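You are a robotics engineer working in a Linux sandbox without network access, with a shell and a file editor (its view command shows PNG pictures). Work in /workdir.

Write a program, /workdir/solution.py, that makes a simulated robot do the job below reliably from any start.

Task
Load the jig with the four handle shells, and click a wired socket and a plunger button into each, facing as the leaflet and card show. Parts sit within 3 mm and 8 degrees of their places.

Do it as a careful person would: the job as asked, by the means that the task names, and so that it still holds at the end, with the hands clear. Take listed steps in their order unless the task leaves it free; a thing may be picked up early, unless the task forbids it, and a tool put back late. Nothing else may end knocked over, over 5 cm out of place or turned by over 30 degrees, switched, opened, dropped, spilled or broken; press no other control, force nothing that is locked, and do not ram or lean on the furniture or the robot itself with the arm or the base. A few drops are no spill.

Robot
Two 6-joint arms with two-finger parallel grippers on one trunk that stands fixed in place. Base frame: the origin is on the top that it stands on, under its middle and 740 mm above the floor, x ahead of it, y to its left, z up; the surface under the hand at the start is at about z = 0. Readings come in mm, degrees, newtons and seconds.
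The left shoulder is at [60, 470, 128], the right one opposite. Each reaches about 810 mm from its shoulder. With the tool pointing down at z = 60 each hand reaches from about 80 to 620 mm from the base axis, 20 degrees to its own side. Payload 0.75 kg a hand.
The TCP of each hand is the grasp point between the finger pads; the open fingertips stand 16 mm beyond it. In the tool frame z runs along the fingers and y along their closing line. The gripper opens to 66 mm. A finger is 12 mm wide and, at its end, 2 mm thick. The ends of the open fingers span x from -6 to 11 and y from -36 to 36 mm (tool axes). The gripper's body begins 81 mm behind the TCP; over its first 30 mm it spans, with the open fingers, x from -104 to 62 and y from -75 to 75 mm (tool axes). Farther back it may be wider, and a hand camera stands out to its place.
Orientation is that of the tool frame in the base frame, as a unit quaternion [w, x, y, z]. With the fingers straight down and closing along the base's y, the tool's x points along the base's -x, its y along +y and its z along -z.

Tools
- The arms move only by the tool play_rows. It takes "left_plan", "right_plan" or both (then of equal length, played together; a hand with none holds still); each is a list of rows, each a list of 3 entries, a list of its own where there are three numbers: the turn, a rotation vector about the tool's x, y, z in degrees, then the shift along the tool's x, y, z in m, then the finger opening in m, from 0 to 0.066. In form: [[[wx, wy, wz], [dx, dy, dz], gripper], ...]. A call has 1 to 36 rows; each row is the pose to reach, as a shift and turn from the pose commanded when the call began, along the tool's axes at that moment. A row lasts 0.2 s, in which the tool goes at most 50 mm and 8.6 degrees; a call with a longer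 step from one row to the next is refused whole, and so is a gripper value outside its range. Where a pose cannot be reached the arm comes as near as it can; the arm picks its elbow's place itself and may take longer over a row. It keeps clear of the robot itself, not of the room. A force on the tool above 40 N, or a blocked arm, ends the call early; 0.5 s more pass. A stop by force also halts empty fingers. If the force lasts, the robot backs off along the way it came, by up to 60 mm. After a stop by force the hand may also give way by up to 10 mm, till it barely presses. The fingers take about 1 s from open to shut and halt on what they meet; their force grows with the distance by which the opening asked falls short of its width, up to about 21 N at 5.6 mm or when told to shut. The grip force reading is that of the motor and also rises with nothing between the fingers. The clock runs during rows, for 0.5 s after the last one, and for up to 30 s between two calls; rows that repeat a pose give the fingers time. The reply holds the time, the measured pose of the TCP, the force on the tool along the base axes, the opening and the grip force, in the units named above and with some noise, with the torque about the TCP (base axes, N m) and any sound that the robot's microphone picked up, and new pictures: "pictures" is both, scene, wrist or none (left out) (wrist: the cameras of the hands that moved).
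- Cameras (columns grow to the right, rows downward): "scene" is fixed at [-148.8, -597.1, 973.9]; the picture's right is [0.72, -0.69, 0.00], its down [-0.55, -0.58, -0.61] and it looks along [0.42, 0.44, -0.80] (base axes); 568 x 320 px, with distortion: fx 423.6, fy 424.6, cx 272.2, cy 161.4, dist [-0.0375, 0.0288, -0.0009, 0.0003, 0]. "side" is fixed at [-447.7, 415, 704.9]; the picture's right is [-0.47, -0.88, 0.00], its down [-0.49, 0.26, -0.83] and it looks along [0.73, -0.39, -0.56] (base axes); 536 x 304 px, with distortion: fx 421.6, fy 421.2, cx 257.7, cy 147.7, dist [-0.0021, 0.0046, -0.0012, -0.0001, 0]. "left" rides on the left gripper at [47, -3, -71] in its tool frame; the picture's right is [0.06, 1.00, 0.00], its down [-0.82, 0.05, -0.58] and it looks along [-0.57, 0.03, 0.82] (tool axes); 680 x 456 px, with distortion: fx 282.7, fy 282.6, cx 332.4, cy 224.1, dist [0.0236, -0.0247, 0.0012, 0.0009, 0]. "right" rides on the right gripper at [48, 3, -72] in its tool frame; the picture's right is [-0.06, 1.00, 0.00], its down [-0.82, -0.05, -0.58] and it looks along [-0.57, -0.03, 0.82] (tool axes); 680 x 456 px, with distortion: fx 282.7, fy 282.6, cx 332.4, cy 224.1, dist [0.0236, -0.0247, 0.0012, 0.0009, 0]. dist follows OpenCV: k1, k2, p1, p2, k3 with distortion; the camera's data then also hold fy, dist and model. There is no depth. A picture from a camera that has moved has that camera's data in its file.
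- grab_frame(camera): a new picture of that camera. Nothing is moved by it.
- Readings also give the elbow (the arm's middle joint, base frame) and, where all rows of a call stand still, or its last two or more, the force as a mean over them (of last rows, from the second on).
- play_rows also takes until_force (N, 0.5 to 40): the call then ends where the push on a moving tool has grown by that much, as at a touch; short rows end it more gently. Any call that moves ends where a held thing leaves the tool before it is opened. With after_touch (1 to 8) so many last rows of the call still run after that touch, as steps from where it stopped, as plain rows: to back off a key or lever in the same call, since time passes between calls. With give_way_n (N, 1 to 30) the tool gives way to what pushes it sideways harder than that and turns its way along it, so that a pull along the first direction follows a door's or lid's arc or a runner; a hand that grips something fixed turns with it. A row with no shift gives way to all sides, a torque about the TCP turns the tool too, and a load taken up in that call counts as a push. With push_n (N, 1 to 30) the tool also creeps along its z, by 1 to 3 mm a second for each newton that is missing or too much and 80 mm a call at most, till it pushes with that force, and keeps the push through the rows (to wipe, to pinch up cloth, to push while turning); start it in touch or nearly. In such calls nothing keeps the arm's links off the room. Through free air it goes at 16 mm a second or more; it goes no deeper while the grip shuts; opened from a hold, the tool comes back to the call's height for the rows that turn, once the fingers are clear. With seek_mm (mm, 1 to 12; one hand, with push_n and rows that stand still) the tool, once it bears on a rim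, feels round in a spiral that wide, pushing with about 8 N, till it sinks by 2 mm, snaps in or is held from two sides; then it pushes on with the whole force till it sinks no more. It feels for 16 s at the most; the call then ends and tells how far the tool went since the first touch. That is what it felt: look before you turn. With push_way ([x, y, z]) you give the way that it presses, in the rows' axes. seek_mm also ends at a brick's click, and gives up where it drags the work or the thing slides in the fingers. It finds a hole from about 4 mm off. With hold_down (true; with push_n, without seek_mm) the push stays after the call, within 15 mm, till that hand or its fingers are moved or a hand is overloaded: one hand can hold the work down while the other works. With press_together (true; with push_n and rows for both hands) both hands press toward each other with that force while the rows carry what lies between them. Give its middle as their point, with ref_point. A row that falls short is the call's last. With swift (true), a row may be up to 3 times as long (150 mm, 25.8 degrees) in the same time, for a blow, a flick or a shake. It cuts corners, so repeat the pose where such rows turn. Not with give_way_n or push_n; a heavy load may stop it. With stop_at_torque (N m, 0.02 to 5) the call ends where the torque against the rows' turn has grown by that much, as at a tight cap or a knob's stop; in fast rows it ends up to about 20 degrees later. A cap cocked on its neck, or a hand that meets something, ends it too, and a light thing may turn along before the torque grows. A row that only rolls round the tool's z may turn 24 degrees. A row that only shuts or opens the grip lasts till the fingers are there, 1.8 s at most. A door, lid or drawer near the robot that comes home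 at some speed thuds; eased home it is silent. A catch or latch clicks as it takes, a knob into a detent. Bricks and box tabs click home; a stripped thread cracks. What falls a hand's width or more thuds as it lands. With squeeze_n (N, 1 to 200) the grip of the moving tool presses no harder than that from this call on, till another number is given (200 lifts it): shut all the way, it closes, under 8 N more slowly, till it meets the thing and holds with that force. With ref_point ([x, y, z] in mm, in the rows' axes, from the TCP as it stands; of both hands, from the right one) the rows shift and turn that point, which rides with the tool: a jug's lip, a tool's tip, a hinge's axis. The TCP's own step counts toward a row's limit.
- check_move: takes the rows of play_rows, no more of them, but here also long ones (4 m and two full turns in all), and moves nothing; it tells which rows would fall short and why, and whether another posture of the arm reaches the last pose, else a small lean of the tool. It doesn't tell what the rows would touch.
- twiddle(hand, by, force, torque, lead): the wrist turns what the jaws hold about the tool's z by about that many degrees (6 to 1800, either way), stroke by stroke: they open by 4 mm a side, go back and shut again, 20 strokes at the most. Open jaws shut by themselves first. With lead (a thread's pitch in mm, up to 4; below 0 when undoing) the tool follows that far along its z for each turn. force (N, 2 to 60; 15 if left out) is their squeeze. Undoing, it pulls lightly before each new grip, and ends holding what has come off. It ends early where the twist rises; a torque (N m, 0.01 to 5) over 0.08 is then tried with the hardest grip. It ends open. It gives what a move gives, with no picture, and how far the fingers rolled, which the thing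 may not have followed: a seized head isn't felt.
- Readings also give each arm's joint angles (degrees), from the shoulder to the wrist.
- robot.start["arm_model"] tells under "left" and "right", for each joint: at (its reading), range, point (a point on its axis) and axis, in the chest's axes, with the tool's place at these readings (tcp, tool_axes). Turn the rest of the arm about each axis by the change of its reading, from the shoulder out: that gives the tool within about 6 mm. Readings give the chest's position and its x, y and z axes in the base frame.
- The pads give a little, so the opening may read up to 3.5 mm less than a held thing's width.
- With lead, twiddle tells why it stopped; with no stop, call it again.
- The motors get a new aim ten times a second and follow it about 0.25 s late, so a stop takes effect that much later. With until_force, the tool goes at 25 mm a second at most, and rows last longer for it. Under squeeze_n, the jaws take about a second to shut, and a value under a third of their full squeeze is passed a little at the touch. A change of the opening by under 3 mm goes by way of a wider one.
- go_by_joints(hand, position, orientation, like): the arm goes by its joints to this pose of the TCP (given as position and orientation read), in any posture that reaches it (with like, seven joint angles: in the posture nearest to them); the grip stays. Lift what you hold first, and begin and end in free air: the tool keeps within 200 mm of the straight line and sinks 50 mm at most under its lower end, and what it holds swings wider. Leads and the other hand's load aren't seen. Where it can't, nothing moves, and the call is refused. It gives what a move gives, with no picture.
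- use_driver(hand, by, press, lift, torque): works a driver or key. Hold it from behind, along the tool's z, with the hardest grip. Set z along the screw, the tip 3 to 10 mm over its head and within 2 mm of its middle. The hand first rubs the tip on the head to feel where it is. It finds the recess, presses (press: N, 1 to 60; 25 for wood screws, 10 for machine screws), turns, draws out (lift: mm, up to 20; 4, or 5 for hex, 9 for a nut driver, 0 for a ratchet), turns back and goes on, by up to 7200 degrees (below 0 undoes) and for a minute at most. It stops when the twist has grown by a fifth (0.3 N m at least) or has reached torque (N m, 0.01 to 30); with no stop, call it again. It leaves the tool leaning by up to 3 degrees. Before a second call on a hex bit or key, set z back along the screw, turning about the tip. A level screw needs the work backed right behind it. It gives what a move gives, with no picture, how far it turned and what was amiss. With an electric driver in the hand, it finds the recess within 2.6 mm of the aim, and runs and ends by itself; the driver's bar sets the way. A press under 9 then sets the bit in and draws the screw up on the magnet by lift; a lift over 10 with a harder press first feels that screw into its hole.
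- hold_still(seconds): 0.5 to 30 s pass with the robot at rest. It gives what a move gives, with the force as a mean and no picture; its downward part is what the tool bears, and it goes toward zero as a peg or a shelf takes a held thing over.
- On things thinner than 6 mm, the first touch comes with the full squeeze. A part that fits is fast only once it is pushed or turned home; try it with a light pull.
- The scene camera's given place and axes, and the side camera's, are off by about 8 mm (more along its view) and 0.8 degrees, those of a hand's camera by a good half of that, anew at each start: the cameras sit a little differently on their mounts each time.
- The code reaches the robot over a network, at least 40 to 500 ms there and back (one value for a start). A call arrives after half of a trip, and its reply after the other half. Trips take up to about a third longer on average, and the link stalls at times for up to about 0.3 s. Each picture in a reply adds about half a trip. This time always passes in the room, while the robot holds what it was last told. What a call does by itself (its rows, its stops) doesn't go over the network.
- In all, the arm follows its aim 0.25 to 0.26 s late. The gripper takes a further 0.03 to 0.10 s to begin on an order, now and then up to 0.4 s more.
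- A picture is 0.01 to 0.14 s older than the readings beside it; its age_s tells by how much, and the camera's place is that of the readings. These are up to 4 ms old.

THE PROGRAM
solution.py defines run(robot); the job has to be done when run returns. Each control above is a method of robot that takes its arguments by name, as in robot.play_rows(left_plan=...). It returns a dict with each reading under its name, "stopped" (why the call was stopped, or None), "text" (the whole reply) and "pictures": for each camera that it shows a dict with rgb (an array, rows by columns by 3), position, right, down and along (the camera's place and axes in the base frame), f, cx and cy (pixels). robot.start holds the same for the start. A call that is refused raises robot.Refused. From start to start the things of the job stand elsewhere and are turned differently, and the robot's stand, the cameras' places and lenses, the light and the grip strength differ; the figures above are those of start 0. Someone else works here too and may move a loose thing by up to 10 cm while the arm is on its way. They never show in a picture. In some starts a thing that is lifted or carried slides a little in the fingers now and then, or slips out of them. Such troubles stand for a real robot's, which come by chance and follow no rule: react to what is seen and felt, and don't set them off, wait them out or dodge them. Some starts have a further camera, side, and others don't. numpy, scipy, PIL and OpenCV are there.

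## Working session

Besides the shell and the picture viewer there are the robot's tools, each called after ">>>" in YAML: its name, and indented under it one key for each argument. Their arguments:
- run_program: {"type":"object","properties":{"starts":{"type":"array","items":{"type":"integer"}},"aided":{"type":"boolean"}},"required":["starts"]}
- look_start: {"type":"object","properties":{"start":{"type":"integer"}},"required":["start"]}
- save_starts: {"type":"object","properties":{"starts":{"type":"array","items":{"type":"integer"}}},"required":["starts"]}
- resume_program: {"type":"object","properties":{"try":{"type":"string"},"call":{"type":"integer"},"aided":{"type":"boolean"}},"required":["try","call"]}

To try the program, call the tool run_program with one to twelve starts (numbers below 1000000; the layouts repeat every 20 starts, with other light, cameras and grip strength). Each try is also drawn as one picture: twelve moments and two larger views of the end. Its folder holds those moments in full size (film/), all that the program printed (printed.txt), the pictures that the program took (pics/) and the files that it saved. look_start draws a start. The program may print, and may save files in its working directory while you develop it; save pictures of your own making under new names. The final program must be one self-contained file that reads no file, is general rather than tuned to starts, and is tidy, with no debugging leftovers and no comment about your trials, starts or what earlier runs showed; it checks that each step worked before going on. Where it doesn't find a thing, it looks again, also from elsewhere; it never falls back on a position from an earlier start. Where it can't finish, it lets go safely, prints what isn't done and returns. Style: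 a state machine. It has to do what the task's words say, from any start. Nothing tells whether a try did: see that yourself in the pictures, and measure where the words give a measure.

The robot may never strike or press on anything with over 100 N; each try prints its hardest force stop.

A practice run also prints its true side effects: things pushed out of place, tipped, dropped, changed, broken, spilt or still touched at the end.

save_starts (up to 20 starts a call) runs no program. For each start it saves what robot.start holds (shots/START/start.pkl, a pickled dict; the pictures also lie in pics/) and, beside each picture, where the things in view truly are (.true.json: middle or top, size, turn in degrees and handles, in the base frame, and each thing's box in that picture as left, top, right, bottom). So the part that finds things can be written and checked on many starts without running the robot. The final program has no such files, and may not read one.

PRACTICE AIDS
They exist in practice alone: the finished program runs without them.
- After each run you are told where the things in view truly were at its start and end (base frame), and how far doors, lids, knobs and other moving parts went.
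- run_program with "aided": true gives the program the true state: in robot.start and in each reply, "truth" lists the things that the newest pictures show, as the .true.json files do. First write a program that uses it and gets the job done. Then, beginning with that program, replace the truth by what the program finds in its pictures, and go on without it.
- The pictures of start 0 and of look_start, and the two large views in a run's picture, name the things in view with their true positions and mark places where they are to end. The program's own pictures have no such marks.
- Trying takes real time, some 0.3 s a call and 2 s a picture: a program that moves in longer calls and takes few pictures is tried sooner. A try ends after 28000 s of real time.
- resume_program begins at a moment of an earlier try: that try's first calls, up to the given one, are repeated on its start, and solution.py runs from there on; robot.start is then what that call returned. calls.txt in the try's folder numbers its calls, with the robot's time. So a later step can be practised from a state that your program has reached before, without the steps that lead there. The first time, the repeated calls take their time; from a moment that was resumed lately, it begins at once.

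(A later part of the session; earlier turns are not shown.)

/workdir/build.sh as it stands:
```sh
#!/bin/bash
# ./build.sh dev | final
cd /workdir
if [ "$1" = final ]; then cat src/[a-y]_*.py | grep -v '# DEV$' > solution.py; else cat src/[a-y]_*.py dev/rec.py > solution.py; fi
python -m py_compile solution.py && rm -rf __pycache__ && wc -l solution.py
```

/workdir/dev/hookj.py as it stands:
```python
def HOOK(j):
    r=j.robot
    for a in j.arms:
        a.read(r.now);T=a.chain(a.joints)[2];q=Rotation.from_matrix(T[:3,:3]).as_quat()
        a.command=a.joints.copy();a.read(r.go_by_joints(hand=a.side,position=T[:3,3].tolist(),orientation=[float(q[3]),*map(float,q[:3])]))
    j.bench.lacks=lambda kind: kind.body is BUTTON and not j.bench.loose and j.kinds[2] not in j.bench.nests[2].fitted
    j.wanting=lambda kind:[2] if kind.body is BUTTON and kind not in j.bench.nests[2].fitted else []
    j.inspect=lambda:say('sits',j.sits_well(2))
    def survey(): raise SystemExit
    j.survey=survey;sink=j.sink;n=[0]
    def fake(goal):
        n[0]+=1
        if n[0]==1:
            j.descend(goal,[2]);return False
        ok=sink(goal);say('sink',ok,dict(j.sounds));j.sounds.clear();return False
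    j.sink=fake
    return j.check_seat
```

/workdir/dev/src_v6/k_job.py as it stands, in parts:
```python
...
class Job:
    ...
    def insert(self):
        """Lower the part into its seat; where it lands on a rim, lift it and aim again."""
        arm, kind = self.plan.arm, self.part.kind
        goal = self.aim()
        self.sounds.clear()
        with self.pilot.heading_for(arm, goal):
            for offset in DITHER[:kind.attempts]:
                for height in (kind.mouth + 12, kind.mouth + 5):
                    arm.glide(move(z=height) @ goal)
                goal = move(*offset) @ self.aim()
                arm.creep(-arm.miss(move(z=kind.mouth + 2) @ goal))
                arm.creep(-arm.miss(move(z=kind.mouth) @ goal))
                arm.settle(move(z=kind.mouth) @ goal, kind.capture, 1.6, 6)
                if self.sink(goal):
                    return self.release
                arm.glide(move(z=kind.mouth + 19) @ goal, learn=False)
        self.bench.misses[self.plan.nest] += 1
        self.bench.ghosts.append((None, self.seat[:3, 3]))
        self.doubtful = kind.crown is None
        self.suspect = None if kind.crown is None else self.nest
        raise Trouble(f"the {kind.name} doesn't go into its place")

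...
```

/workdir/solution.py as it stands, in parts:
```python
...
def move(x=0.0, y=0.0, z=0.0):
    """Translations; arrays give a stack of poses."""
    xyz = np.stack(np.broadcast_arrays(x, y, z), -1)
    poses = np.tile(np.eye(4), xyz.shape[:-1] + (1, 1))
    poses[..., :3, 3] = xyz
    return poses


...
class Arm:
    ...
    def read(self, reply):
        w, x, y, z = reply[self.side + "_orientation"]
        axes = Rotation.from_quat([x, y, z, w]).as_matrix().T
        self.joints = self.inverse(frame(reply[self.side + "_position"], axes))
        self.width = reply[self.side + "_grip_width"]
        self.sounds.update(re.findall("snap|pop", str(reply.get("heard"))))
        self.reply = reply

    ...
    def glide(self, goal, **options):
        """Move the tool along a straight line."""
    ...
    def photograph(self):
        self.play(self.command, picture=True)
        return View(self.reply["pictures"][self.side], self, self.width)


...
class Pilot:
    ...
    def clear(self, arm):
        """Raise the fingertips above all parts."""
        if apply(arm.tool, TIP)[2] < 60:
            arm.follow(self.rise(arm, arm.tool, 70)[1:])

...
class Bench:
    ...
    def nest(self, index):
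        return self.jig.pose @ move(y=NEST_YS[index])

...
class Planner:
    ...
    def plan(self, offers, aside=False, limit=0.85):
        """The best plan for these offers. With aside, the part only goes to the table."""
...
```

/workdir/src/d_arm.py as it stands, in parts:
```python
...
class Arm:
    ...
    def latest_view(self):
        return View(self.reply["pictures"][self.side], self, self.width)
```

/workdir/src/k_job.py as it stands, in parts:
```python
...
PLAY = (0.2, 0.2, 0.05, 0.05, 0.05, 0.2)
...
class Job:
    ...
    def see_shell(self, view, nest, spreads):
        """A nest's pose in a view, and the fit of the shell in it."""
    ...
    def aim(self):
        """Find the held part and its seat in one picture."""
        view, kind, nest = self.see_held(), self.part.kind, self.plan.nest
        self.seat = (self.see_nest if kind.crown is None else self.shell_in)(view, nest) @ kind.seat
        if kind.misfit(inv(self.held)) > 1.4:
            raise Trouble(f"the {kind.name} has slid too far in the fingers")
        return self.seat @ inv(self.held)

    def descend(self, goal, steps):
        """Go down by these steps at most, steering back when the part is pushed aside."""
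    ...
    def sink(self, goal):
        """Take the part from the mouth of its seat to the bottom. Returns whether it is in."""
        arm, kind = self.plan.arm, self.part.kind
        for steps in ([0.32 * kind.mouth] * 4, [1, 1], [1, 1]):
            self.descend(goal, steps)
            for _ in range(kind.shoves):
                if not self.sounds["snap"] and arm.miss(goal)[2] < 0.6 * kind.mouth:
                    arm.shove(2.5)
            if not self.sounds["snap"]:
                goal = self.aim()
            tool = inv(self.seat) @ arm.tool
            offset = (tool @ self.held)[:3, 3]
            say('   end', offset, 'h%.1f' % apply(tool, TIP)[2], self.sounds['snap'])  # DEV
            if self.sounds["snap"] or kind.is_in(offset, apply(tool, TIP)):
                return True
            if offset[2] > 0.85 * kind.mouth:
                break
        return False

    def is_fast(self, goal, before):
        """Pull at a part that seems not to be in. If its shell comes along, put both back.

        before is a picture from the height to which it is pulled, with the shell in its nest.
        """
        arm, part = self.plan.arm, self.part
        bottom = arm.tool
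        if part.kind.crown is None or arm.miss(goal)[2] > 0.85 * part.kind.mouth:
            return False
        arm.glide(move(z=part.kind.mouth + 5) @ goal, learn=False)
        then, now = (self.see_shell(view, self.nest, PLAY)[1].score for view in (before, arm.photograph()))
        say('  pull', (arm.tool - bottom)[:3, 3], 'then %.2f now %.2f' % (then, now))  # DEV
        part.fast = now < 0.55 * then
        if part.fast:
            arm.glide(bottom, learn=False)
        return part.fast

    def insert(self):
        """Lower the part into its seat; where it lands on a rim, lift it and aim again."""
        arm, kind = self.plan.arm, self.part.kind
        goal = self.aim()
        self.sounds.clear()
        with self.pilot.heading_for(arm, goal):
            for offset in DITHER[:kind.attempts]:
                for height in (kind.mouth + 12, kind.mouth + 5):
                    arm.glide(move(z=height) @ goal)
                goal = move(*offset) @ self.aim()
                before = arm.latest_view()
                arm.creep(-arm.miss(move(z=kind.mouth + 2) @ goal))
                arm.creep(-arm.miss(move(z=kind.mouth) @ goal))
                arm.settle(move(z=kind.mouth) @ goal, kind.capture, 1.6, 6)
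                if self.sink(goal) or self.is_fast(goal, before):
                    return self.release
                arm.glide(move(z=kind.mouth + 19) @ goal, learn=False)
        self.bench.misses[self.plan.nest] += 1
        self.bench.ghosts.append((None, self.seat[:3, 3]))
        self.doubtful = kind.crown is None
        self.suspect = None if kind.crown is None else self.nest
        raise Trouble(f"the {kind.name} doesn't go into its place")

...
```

View /workdir/v/m.png

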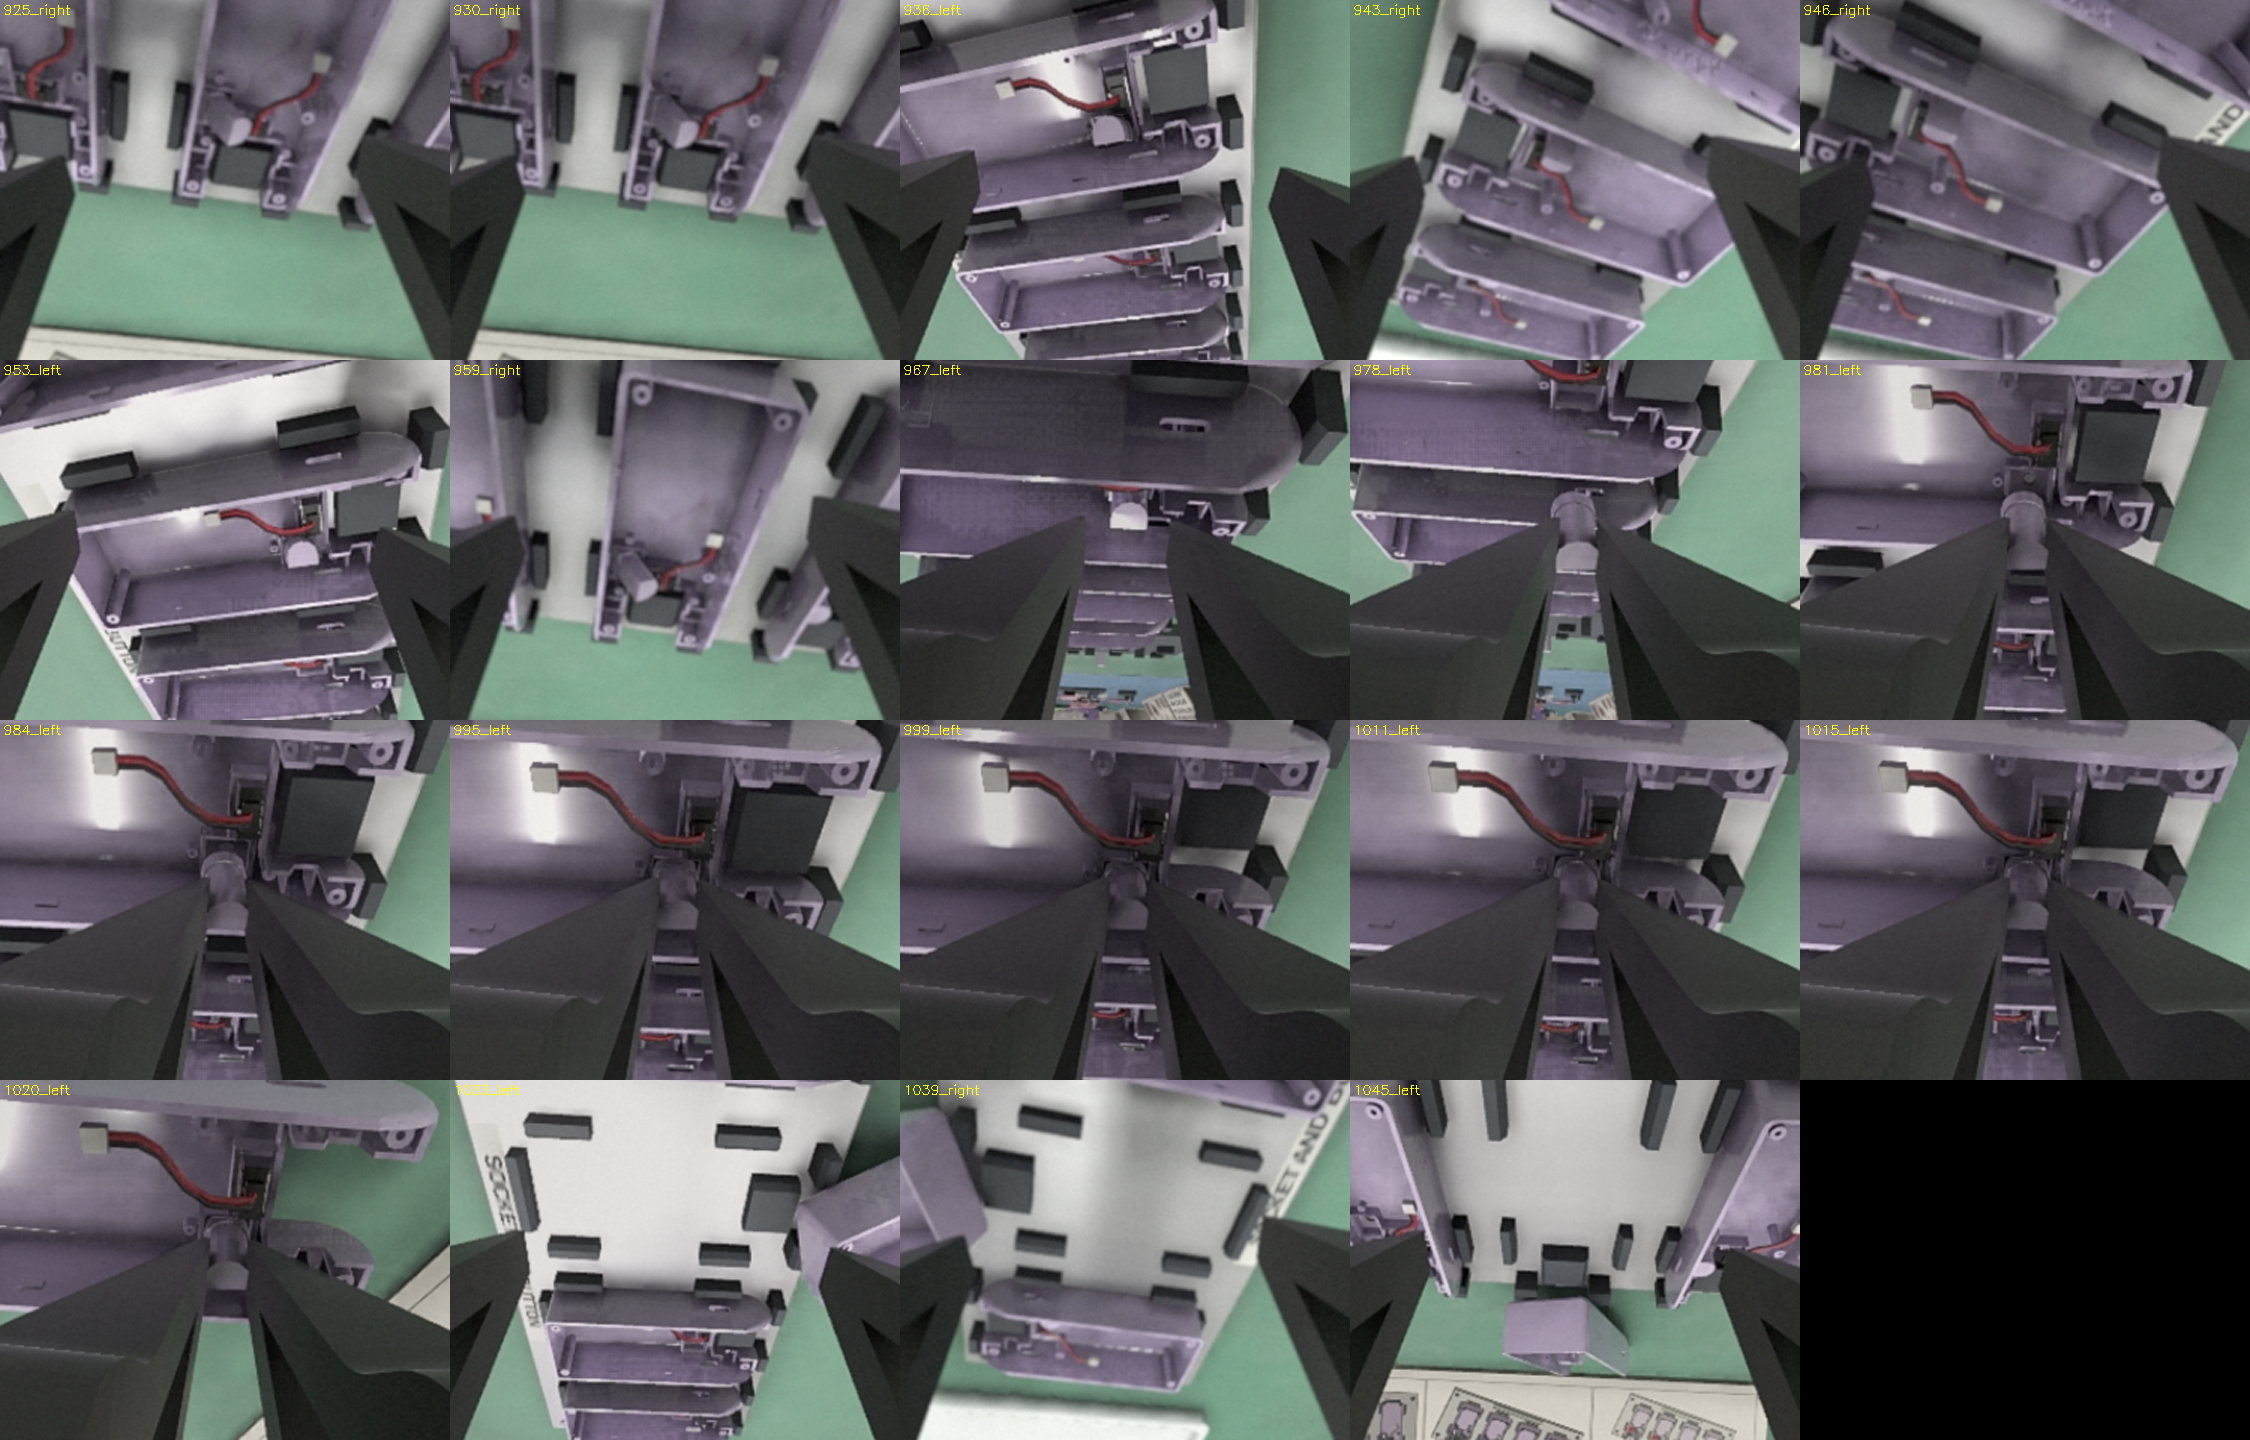

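```bash
cd /workdir && python - <<'E'
p='src/k_job.py';s=open(p).read()
def rep(a,b):
    global s
    assert s.count(a)==1,a
    s=s.replace(a,b)
i=s.index('    def is_fast(self');k=s.index('    def insert(self):')
s=s[:i]+'''    def is_fast(self, before):
        """Whether the part has lifted its shell, which an earlier picture from here shows in its nest."""
        views = before, self.plan.arm.photograph()
        then, now = (self.see_shell(view, self.nest, PLAY)[1].score for view in views)
        say('  pull', 'then %.2f now %.2f' % (then, now))  # DEV
        self.part.fast = now < 0.55 * then
        return self.part.fast

'''+s[k:]
rep('''                goal = move(*offset) @ self.aim()
                before = arm.latest_view()
''','''                if before and kind.crown is not None and self.is_fast(before):
                    arm.glide(move(z=5) @ bottom, learn=False)
                    self.descend(bottom, [2, 2, 1.5])
                    self.suspect = self.nest
                    return self.release
                goal = move(*offset) @ self.aim()
                before = before or arm.latest_view()
''')
rep('''                if self.sink(goal) or self.is_fast(goal, before):
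                    return self.release
''','''                if self.sink(goal):
                    return self.release
                bottom = arm.tool
''')
rep('''        goal = self.aim()
        self.sounds.clear()
''','''        goal, before, bottom = self.aim(), None, None
        self.sounds.clear()
''')
open(p,'w').write(s)
E
sed -i 's/j.descend(goal,\[2\]);return False/return False/; s/^    j.bench.lacks=.*/    j.bench.lacks=lambda kind: False/; s/^    j.wanting=.*/    j.wanting=lambda kind:[2] if kind.body is BUTTON and kind not in (j.bench.nests[2] or survey()).fitted else []/' dev/hookj.py
dev/res.sh 038_start146 862 1100 && cat dev/hookj.py >> solution.py
```

```text
2627 solution.py
```

>>> resume_program:
  try: "038_start146"
  call: 862

```text
start 146: the program ran to its end; ended at 1783 s after 242 calls; force stops 0; side effects: none; picture: runs/047_start146/film.png
truly, at the start (base frame, mm): handle shell middle [65.0, 103.0, 14.0], turned -178.0 degrees; handle shell middle [485.0, 258.0, 14.0], turned 125.0 degrees; handle shell middle [292.0, 134.0, 19.0], turned 2.0 degrees; handle shell middle [359.0, 235.0, 24.0], turned -92.0 degrees; wired socket middle [326.0, -229.0, 2.0], turned 148.0 degrees; plunger button middle [251.0, -226.0, 10.0], turned 60.0 degrees; wired socket middle [322.0, -94.0, 3.0], turned -143.0 degrees; plunger button middle [348.0, -78.0, 10.0], turned -94.0 degrees; wired socket middle [46.0, -334.0, 2.0], turned 36.0 degrees; plunger button middle [396.0, -289.0, 10.0], turned -102.0 degrees; wired socket middle [364.0, -193.0, 2.0], turned -27.0 degrees; plunger button middle [239.0, -400.0, 10.0], turned -40.0 degrees; leaflet middle [511.0, -45.0, 133.0], turned -90.0 degrees; narrow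 foam tray middle [257.0, 230.0, 8.0], turned -88.0 degrees; long parts block middle [232.0, -304.0, 14.0], turned -93.0 degrees; detail card middle [559.0, -418.0, 133.0], turned -89.0 degrees
truly, at the end (base frame, mm): handle shell middle [216.0, -154.0, 24.0], turned 0.0 degrees; handle shell middle [216.0, 63.0, 24.0], turned 0.0 degrees; handle shell middle [217.0, -81.0, 24.0], turned 0.0 degrees; handle shell middle [217.0, -9.0, 24.0], turned 0.0 degrees; wired socket middle [227.0, -76.0, 20.0], turned -1.0 degrees; plunger button middle [236.0, -23.0, 21.0], turned -1.0 degrees; wired socket middle [226.0, 68.0, 20.0], turned -2.0 degrees; plunger button middle [236.0, 49.0, 21.0], turned 0.0 degrees; wired socket middle [226.0, -149.0, 20.0], turned -1.0 degrees; plunger button middle [396.0, -289.0, 10.0], turned -102.0 degrees; wired socket middle [226.0, -5.0, 20.0], turned 1.0 degrees; plunger button middle [239.0, -400.0, 10.0], turned -40.0 degrees; detail card middle [559.0, -418.0, 133.0], turned -89.0 degrees; long parts block middle [232.0, -304.0, 14.0], turned -93.0 degrees; narrow foam tray middle [257.0, 231.0, 8.0], turned -88.0 degrees
insert: the plunger button doesn't go into its place
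Not done: nest 1 has no plunger button; nest 2 has no plunger button
```

```bash
cd /workdir && cp dev/final_v2.py solution.py; grep '^\[' $(ls -d runs/*_start146 | tail -1)/dev.txt | grep -v '  jig' | cut -c1-150 | sed -n '14,70p'
```

```text
[896]   plan left cost 3.5 w 9.2/18.7 tip [ 0.   0.2 14.1] back [0.   0.13 0.99] camx [ 0.   1.  -0.1] slant 37/8 -> nest 2 [242.3 -21.   21.4] y0 up 
[903]   hover 0.77 n 56 [ 0.3   0.52 -0.32] [-0.32  0.05 -0.08]
[911]   grasp miss [ 1.15 -0.54  0.66] width 8.2
[914]   held 0.69 0.69 n 41 w 8.2 [-0.16  0.35 -0.1   0.68  0.35 -0.04] tip [ 0.08  1.05 13.4 ]
[914] == carry plunger button 2 left
[916] == insert plunger button 2 left
[917]   held 0.71 0.71 n 41 w 8.2 [-0.01  0.56 -0.21 -0.58  0.13 -0.21] tip [ 0.06  0.35 13.61]
[917]   shell 0.73 n 440 [-0.28  0.73  0.06 -0.    0.   -0.01]
[920]   held 0.61 0.61 n 40 w 7.9 [ 0.08 -0.2   0.13  0.37 -0.05 -0.14] tip [-0.01  0.64 13.47]
[920]   shell 0.73 n 488 [-0.21  0.24  0.03 -0.03 -0.01 -0.44]
[932]   shell 0.73 n 488 [-0.21  0.24  0.03 -0.03 -0.01 -0.44]
[932]   shell 0.71 n 472 [-0.21  0.23  0.02 -0.03 -0.02 -0.44]
[932]   pull then 0.73 now 0.71
[933]   held 0.64 0.64 n 40 w 7.9 [-0.06  0.28  0.32  0.59 -0.2   0.04] tip [ 0.1   0.49 13.15]
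[933]   shell 0.71 n 469 [-0.21  0.22  0.02 -0.02 -0.02 -0.44]
[935]    at [0.11 0.06 6.74] 0
[936]    at [-0.25  0.78  3.13] 0
[937]    at [-0.44  0.69  1.24] 0
[938]    at [-0.55  0.52  1.04] 0
[939]    end [ 0.66 -1.34  0.86] h14.0 1
[939] sink True {'snap': 1}
[943]   shell 0.74 n 486 [-0.21  0.24  0.02 -0.03 -0.01 -0.44]
[943]   shell 0.49 n 482 [-0.26  0.21  0.02 -0.03  0.01 -0.19]
[943]   pull then 0.74 now 0.49
[944]   held 0.63 0.63 n 41 w 7.9 [ 0.16  0.15 -0.19 -0.5   0.06 -0.13] tip [-0.08  0.23 13.35]
[944]   shell 0.50 n 482 [-0.29  0.21  0.02 -0.02  0.01 -0.18]
[949]    at [0.05 0.13 5.62] 0
[950]    at [ 0.96 -1.68  5.41] 0
[951]    at [-0.09  0.59  4.01] 0
[952]    at [-0.11 -0.02  2.11] 0
[954]    end [ 0.19 -0.84  0.41] h13.8 1
[954] sink True {'pop': 1, 'snap': 1}
[958]   shell 0.73 n 487 [-0.21  0.24  0.02 -0.03 -0.01 -0.44]
[958]   shell 0.72 n 471 [-0.54  0.6   0.02 -0.04 -0.01 -0.01]
[958]   pull then 0.73 now 0.72
[959]   held 0.52 0.52 n 41 w 7.9 [ 0.07  0.04  0.14  0.09  0.01 -0.01] tip [-0.15  0.21 13.21]
[959]   shell 0.72 n 472 [-0.54  0.6   0.02 -0.03 -0.01  0.01]
[962]    at [-0.19 -0.34  5.9 ] 0
[963]    at [-0.32 -0.31  4.6 ] 0
[964]    at [-0.23  0.09  3.4 ] 0
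[965]    at [0.56 1.36 1.33] 0
[968]    end [-0.2  -2.22  0.29] h13.5 1
[968] sink True {'pop': 1, 'snap': 1}
[972]   shell 0.73 n 491 [-0.21  0.24  0.02 -0.03 -0.01 -0.44]
[972]   shell 0.70 n 475 [-0.8   0.39  0.03 -0.03 -0.01 -0.2 ]
[972]   pull then 0.73 now 0.70
[973]   held 0.50 0.50 n 42 w 7.9 [ 0.16  0.24  0.07  1.21 -0.16  0.02] tip [-0.27  0.25 13.13]
[973]   shell 0.69 n 472 [-0.78  0.39  0.04 -0.02 -0.   -0.19]
[977]    at [ 0.4  -0.06  5.29] 0
[978]    at [-0.93 -0.47  4.56] 0
[979]    at [-1.02 -0.36  3.37] 0
[980]    at [0.14 0.43 2.19] 0
[981]    end [0.23 0.36 0.85] h14.0 1
[981] sink True {'pop': 1, 'snap': 1}
[985]   shell 0.73 n 494 [-0.21  0.24  0.02 -0.03 -0.01 -0.44]
[985]   shell 0.72 n 476 [-0.29 -0.3   0.04 -0.02 -0.02 -0.37]
[985]   pull then 0.73 now 0.72
```

```bash
cd /workdir && grep '^\[' runs/047_start146/dev.txt | grep -E '==|pull|sink|TROUBLE|sits' | cut -c1-120 | sed -n '12,60p'; ./build.sh final && awk 'length>120 {print FILENAME": "FNR": "length}' solution.py; grep -nE 'say\(|note\(|DEV|open\(|brief\(' solution.py; cp solution.py dev/final_v3.py; sed -n '/    def is_fast/,/    def release/p' solution.py
```

```text
[981] sink True {'pop': 1, 'snap': 1}
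[985]   pull then 0.73 now 0.72
[996] sink True {'pop': 1, 'snap': 1}
[997] TROUBLE the plunger button doesn't go into its place 
[997] == recover plunger button 2 left
[999] == carry plunger button 2 left
[1001] == set_down plunger button 2 left
[1009] == choose plunger button 2 left
[1009] == check_nest None 2 None
[1014] == choose None 2 None
[1014] == look plunger button 2 None
[1021] == pick plunger button 2 None
[1039] == carry plunger button 2 left
[1041] == insert plunger button 2 left
[1052] sink True {'snap': 1}
[1056]   pull then 0.73 now 0.10
[1060] == release plunger button 2 left
[1062] == press plunger button 2 left
[1093] == choose plunger button 2 left
[1093] == check_nest None 2 None
[1098] == choose None 2 None
[1098] == <lambda> None 2 None
[1101] sits True
2544 solution.py
    def is_fast(self, before):
        """Whether the part has lifted its shell, which an earlier picture from here shows in its nest."""
        views = before, self.plan.arm.photograph()
        then, now = (self.see_shell(view, self.nest, PLAY)[1].score for view in views)
        self.part.fast = now < 0.55 * then
        return self.part.fast

    def insert(self):
        """Lower the part into its seat; where it lands on a rim, lift it and aim again."""
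        arm, kind = self.plan.arm, self.part.kind
        goal, before, bottom = self.aim(), None, None
        self.sounds.clear()
        with self.pilot.heading_for(arm, goal):
            for offset in DITHER[:kind.attempts]:
                for height in (kind.mouth + 12, kind.mouth + 5):
                    arm.glide(move(z=height) @ goal)
                if before and kind.crown is not None and self.is_fast(before):
                    arm.glide(move(z=5) @ bottom, learn=False)
                    self.descend(bottom, [2, 2, 1.5])
                    self.suspect = self.nest
                    return self.release
                goal = move(*offset) @ self.aim()
                before = before or arm.latest_view()
                arm.creep(-arm.miss(move(z=kind.mouth + 2) @ goal))
                arm.creep(-arm.miss(move(z=kind.mouth) @ goal))
                arm.settle(move(z=kind.mouth) @ goal, kind.capture, 1.6, 6)
                if self.sink(goal):
                    return self.release
                bottom = arm.tool
                arm.glide(move(z=kind.mouth + 19) @ goal, learn=False)
        self.bench.misses[self.plan.nest] += 1
        self.bench.ghosts.append((None, self.seat[:3, 3]))
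        self.doubtful = kind.crown is None
        self.suspect = None if kind.crown is None else self.nest
        raise Trouble(f"the {kind.name} doesn't go into its place")

    def release(self):
```

>>> run_program:
  starts: [186,168,169,170,171]

```text
start 186: the program ran to its end; ended at 1961 s after 1241 calls; force stops 0; side effects: none; picture: runs/048_start186/film.png
truly, at the start (base frame, mm): handle shell middle [65.0, 103.0, 14.0], turned -178.0 degrees; handle shell middle [485.0, 258.0, 14.0], turned 125.0 degrees; handle shell middle [292.0, 134.0, 19.0], turned 2.0 degrees; handle shell middle [359.0, 235.0, 24.0], turned -92.0 degrees; wired socket middle [326.0, -229.0, 2.0], turned 148.0 degrees; plunger button middle [251.0, -226.0, 10.0], turned 60.0 degrees; wired socket middle [322.0, -94.0, 3.0], turned -143.0 degrees; plunger button middle [348.0, -78.0, 10.0], turned -94.0 degrees; plunger button middle [396.0, -289.0, 10.0], turned -102.0 degrees; wired socket middle [364.0, -193.0, 2.0], turned -27.0 degrees; plunger button middle [239.0, -400.0, 10.0], turned -40.0 degrees; leaflet middle [511.0, -45.0, 133.0], turned -90.0 degrees; narrow foam tray middle [257.0, 230.0, 8.0], turned -88.0 degrees; long parts block middle [232.0, -304.0, 14.0], turned -93.0 degrees; detail card middle [559.0, -418.0, 133.0], turned -89.0 degrees
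truly, at the end (base frame, mm): handle shell middle [217.0, -153.0, 24.0], turned 0.0 degrees; handle shell middle [217.0, 64.0, 24.0], turned 0.0 degrees; handle shell middle [218.0, -82.0, 24.0], turned 0.0 degrees; handle shell middle [218.0, -8.0, 24.0], turned 0.0 degrees; wired socket middle [227.0, -149.0, 20.0], turned 1.0 degrees; wired socket middle [227.0, 68.0, 20.0], turned 3.0 degrees; plunger button middle [237.0, 50.0, 21.0], turned 0.0 degrees; wired socket middle [227.0, -4.0, 20.0], turned 1.0 degrees; plunger button middle [237.0, -167.0, 21.0], turned 0.0 degrees; detail card middle [559.0, -418.0, 133.0], turned -89.0 degrees; long parts block middle [232.0, -304.0, 14.0], turned -93.0 degrees; narrow foam tray middle [256.0, 230.0, 8.0], turned -88.0 degrees
press: the wired socket doesn't click
insert: the shell isn't seen in nest 2
the shell doesn't sit in nest 2
All four shells are loaded and fitted.

start 168: the program ran to its end; ended at 1459 s after 963 calls; force stops 0; side effects: none; picture: runs/048_start168/film.png
truly, at the start (base frame, mm): handle shell middle [212.0, 216.0, 24.0], turned -82.0 degrees; handle shell middle [394.0, 105.0, 14.0], turned -160.0 degrees; handle shell middle [59.0, 183.0, 14.0], turned -1.0 degrees; handle shell middle [425.0, 335.0, 14.0], turned -179.0 degrees; wired socket middle [221.0, -386.0, 2.0], turned -51.0 degrees; plunger button middle [244.0, -25.0, 20.0], turned 178.0 degrees; wired socket middle [400.0, -216.0, 2.0], turned 157.0 degrees; plunger button middle [131.0, -174.0, 10.0], turned 46.0 degrees; wired socket middle [329.0, -130.0, 7.0], turned -25.0 degrees; plunger button middle [312.0, -65.0, 20.0], turned 149.0 degrees; wired socket middle [246.0, -188.0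, 12.0], turned -89.0 degrees; plunger button middle [226.0, -64.0, 20.0], turned -162.0 degrees; narrow foam tray middle [313.0, 226.0, 8.0], turned -86.0 degrees; leaflet middle [596.0, -31.0, 133.0], turned -85.0 degrees; long parts block middle [282.0, -304.0, 14.0], turned -93.0 degrees; detail card middle [541.0, -423.0, 133.0], turned -78.0 degrees
truly, at the end (base frame, mm): handle shell middle [266.0, -8.0, 24.0], turned 0.0 degrees; handle shell middle [268.0, -153.0, 24.0], turned 0.0 degrees; handle shell middle [268.0, -80.0, 24.0], turned 0.0 degrees; handle shell middle [268.0, 64.0, 24.0], turned 0.0 degrees; wired socket middle [277.0, -148.0, 20.0], turned 0.0 degrees; plunger button middle [288.0, 50.0, 21.0], turned 0.0 degrees; wired socket middle [276.0, -3.0, 20.0], turned -2.0 degrees; plunger button middle [288.0, -166.0, 21.0], turned -1.0 degrees; wired socket middle [278.0, 69.0, 20.0], turned -2.0 degrees; plunger button middle [288.0, -94.0, 21.0], turned 0.0 degrees; wired socket middle [277.0, -76.0, 20.0], turned 0.0 degrees; plunger button middle [286.0, -22.0, 21.0], turned 1.0 degrees; detail card middle [541.0, -423.0, 133.0], turned -78.0 degrees; long parts block middle [282.0, -304.0, 14.0], turned -93.0 degrees; narrow foam tray middle [313.0, 226.0, 8.0], turned -86.0 degrees
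pick: the right arm has no free way to a pose
pick: the right arm has no free way to a pose
All four shells are loaded and fitted.

start 169: the program ran to its end; ended at 1218 s after 825 calls; force stops 0; side effects: none; picture: runs/048_start169/film.png
truly, at the start (base frame, mm): handle shell middle [133.0, -38.0, 14.0], turned -1.0 degrees; handle shell middle [320.0, 305.0, 24.0], turned -94.0 degrees; handle shell middle [458.0, 116.0, 14.0], turned -104.0 degrees; handle shell middle [396.0, 313.0, 24.0], turned 72.0 degrees; wired socket middle [161.0, -109.0, 2.0], turned -43.0 degrees; plunger button middle [342.0, -370.0, 10.0], turned -37.0 degrees; wired socket middle [223.0, -85.0, 2.0], turned 73.0 degrees; plunger button middle [403.0, -110.0, 4.0], turned -78.0 degrees; wired socket middle [394.0, -370.0, 2.0], turned -98.0 degrees; plunger button middle [488.0, 7.0, 10.0], turned 35.0 degrees; wired socket middle [210.0, -323.0, 2.0], turned -72.0 degrees; plunger button middle [166.0, -199.0, 10.0], turned 174.0 degrees; narrow foam tray middle [354.0, 301.0, 8.0], turned -91.0 degrees; long parts block middle [332.0, -254.0, 14.0], turned -93.0 degrees; leaflet middle [650.0, 31.0, 133.0], turned -90.0 degrees
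truly, at the end (base frame, mm): handle shell middle [318.0, -103.0, 24.0], turned 0.0 degrees; handle shell middle [318.0, 40.0, 24.0], turned 0.0 degrees; handle shell middle [318.0, -32.0, 24.0], turned 0.0 degrees; handle shell middle [318.0, 112.0, 24.0], turned 0.0 degrees; wired socket middle [327.0, 45.0, 20.0], turned 1.0 degrees; plunger button middle [338.0, -116.0, 21.0], turned 0.0 degrees; wired socket middle [328.0, 117.0, 20.0], turned -2.0 degrees; plunger button middle [338.0, 27.0, 21.0], turned 0.0 degrees; wired socket middle [327.0, -98.0, 20.0], turned 1.0 degrees; plunger button middle [338.0, 99.0, 21.0], turned 0.0 degrees; wired socket middle [327.0, -27.0, 20.0], turned 0.0 degrees; plunger button middle [338.0, -45.0, 21.0], turned -1.0 degrees; narrow foam tray middle [354.0, 301.0, 8.0], turned -91.0 degrees; detail card middle [574.0, -426.0, 133.0], turned -76.0 degrees; long parts block middle [333.0, -254.0, 14.0], turned -93.0 degrees
All four shells are loaded and fitted.

start 170: the program ran to its end; ended at 1105 s after 775 calls; force stops 0; side effects: none; picture: runs/048_start170/film.png
truly, at the start (base frame, mm): handle shell middle [158.0, -39.0, 19.0], turned -122.0 degrees; handle shell middle [174.0, 104.0, 21.0], turned -154.0 degrees; handle shell middle [392.0, 108.0, 14.0], turned -150.0 degrees; handle shell middle [383.0, 275.0, 24.0], turned -84.0 degrees; wired socket middle [412.0, -257.0, 2.0], turned -58.0 degrees; plunger button middle [116.0, -258.0, 10.0], turned -103.0 degrees; wired socket middle [171.0, -225.0, 14.0], turned 150.0 degrees; plunger button middle [112.0, -147.0, 10.0], turned 141.0 degrees; wired socket middle [414.0, -42.0, 2.0], turned 12.0 degrees; plunger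 button middle [365.0, -156.0, 10.0], turned 149.0 degrees; wired socket middle [306.0, -394.0, 2.0], turned -85.0 degrees; plunger button middle [232.0, -266.0, 22.0], turned 75.0 degrees; long parts block middle [236.0, -260.0, 14.0], turned -93.0 degrees; narrow foam tray middle [283.0, 256.0, 8.0], turned -80.0 degrees; leaflet middle [588.0, -33.0, 133.0], turned -86.0 degrees; detail card middle [542.0, -456.0, 133.0], turned -87.0 degrees
truly, at the end (base frame, mm): handle shell middle [267.0, -153.0, 24.0], turned 0.0 degrees; handle shell middle [266.0, -82.0, 24.0], turned 0.0 degrees; handle shell middle [268.0, -9.0, 24.0], turned 0.0 degrees; handle shell middle [266.0, 64.0, 24.0], turned 0.0 degrees; wired socket middle [276.0, -77.0, 20.0], turned -1.0 degrees; plunger button middle [286.0, -95.0, 21.0], turned 0.0 degrees; wired socket middle [277.0, -4.0, 20.0], turned 0.0 degrees; plunger button middle [286.0, 50.0, 21.0], turned 1.0 degrees; wired socket middle [276.0, 68.0, 20.0], turned 0.0 degrees; plunger button middle [288.0, -23.0, 21.0], turned -1.0 degrees; wired socket middle [277.0, -148.0, 20.0], turned -1.0 degrees; plunger button middle [287.0, -167.0, 21.0], turned -1.0 degrees; detail card middle [542.0, -456.0, 133.0], turned -87.0 degrees; narrow foam tray middle [283.0, 256.0, 8.0], turned -80.0 degrees; long parts block middle [236.0, -261.0, 14.0], turned -93.0 degrees
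All four shells are loaded and fitted.

start 171: the program ran to its end; ended at 1685 s after 948 calls; force stops 0; side effects: none; picture: runs/048_start171/film.png
truly, at the start (base frame, mm): handle shell middle [328.0, 164.0, 24.0], turned -156.0 degrees; handle shell middle [213.0, 95.0, 19.0], turned 107.0 degrees; handle shell middle [277.0, 335.0, 24.0], turned 152.0 degrees; handle shell middle [505.0, 374.0, 14.0], turned 43.0 degrees; wired socket middle [286.0, 49.0, 16.0], turned -55.0 degrees; plunger button middle [364.0, 17.0, 20.0], turned -113.0 degrees; wired socket middle [447.0, -268.0, 8.0], turned -19.0 degrees; plunger button middle [300.0, -183.0, 10.0], turned 93.0 degrees; wired socket middle [236.0, -333.0, 2.0], turned -142.0 degrees; plunger button middle [205.0, -159.0, 10.0], turned 117.0 degrees; wired socket middle [161.0, -206.0, 2.0], turned 88.0 degrees; plunger button middle [361.0, -12.0, 20.0], turned 108.0 degrees; long parts block middle [356.0, -299.0, 14.0], turned -89.0 degrees; narrow foam tray middle [274.0, 323.0, 8.0], turned -101.0 degrees; leaflet middle [625.0, -3.0, 133.0], turned -90.0 degrees; detail card middle [618.0, -401.0, 133.0], turned -69.0 degrees
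truly, at the end (base frame, mm): handle shell middle [318.0, -104.0, 24.0], turned 0.0 degrees; handle shell middle [317.0, -31.0, 24.0], turned 0.0 degrees; handle shell middle [317.0, 40.0, 24.0], turned 0.0 degrees; handle shell middle [318.0, 112.0, 24.0], turned 0.0 degrees; wired socket middle [327.0, 117.0, 20.0], turned 0.0 degrees; plunger button middle [337.0, 99.0, 21.0], turned 0.0 degrees; wired socket middle [326.0, -26.0, 20.0], turned -2.0 degrees; plunger button middle [337.0, -117.0, 21.0], turned -1.0 degrees; wired socket middle [327.0, -99.0, 20.0], turned -1.0 degrees; plunger button middle [337.0, -45.0, 21.0], turned -2.0 degrees; wired socket middle [327.0, 45.0, 20.0], turned 1.0 degrees; plunger button middle [337.0, 27.0, 21.0], turned 0.0 degrees; narrow foam tray middle [274.0, 323.0, 8.0], turned -101.0 degrees; long parts block middle [356.0, -299.0, 14.0], turned -89.0 degrees; detail card middle [618.0, -401.0, 133.0], turned -69.0 degrees
pick: the fingers don't get around the wired socket
All four shells are loaded and fitted.
```

```bash
cd /workdir && cat dev/last.py && python dev/last.py 048_start186 043_start165 043_start167 043_start166
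```

```text
import sys,glob,os,cv2,numpy as np
rows=[]
for run in sys.argv[1:]:
    fs=sorted((f for f in glob.glob(f'/workdir/runs/{run}/pics/*.png')),key=lambda f:int(os.path.basename(f).split('_')[0]))[-4:]
    ims=[]
    for f in fs:
        im=cv2.imread(f)[30:290,170:510];im=(255*(im/255.)**0.8).astype(np.uint8);im=cv2.resize(im,None,fx=1.4,fy=1.4,interpolation=cv2.INTER_CUBIC)
        cv2.putText(im,run[9:]+' '+os.path.basename(f)[:-4],(4,16),0,0.5,(0,255,255),1);ims.append(im)
    rows.append(np.hstack(ims))
cv2.imwrite('/workdir/v/m.png',np.vstack(rows))
```

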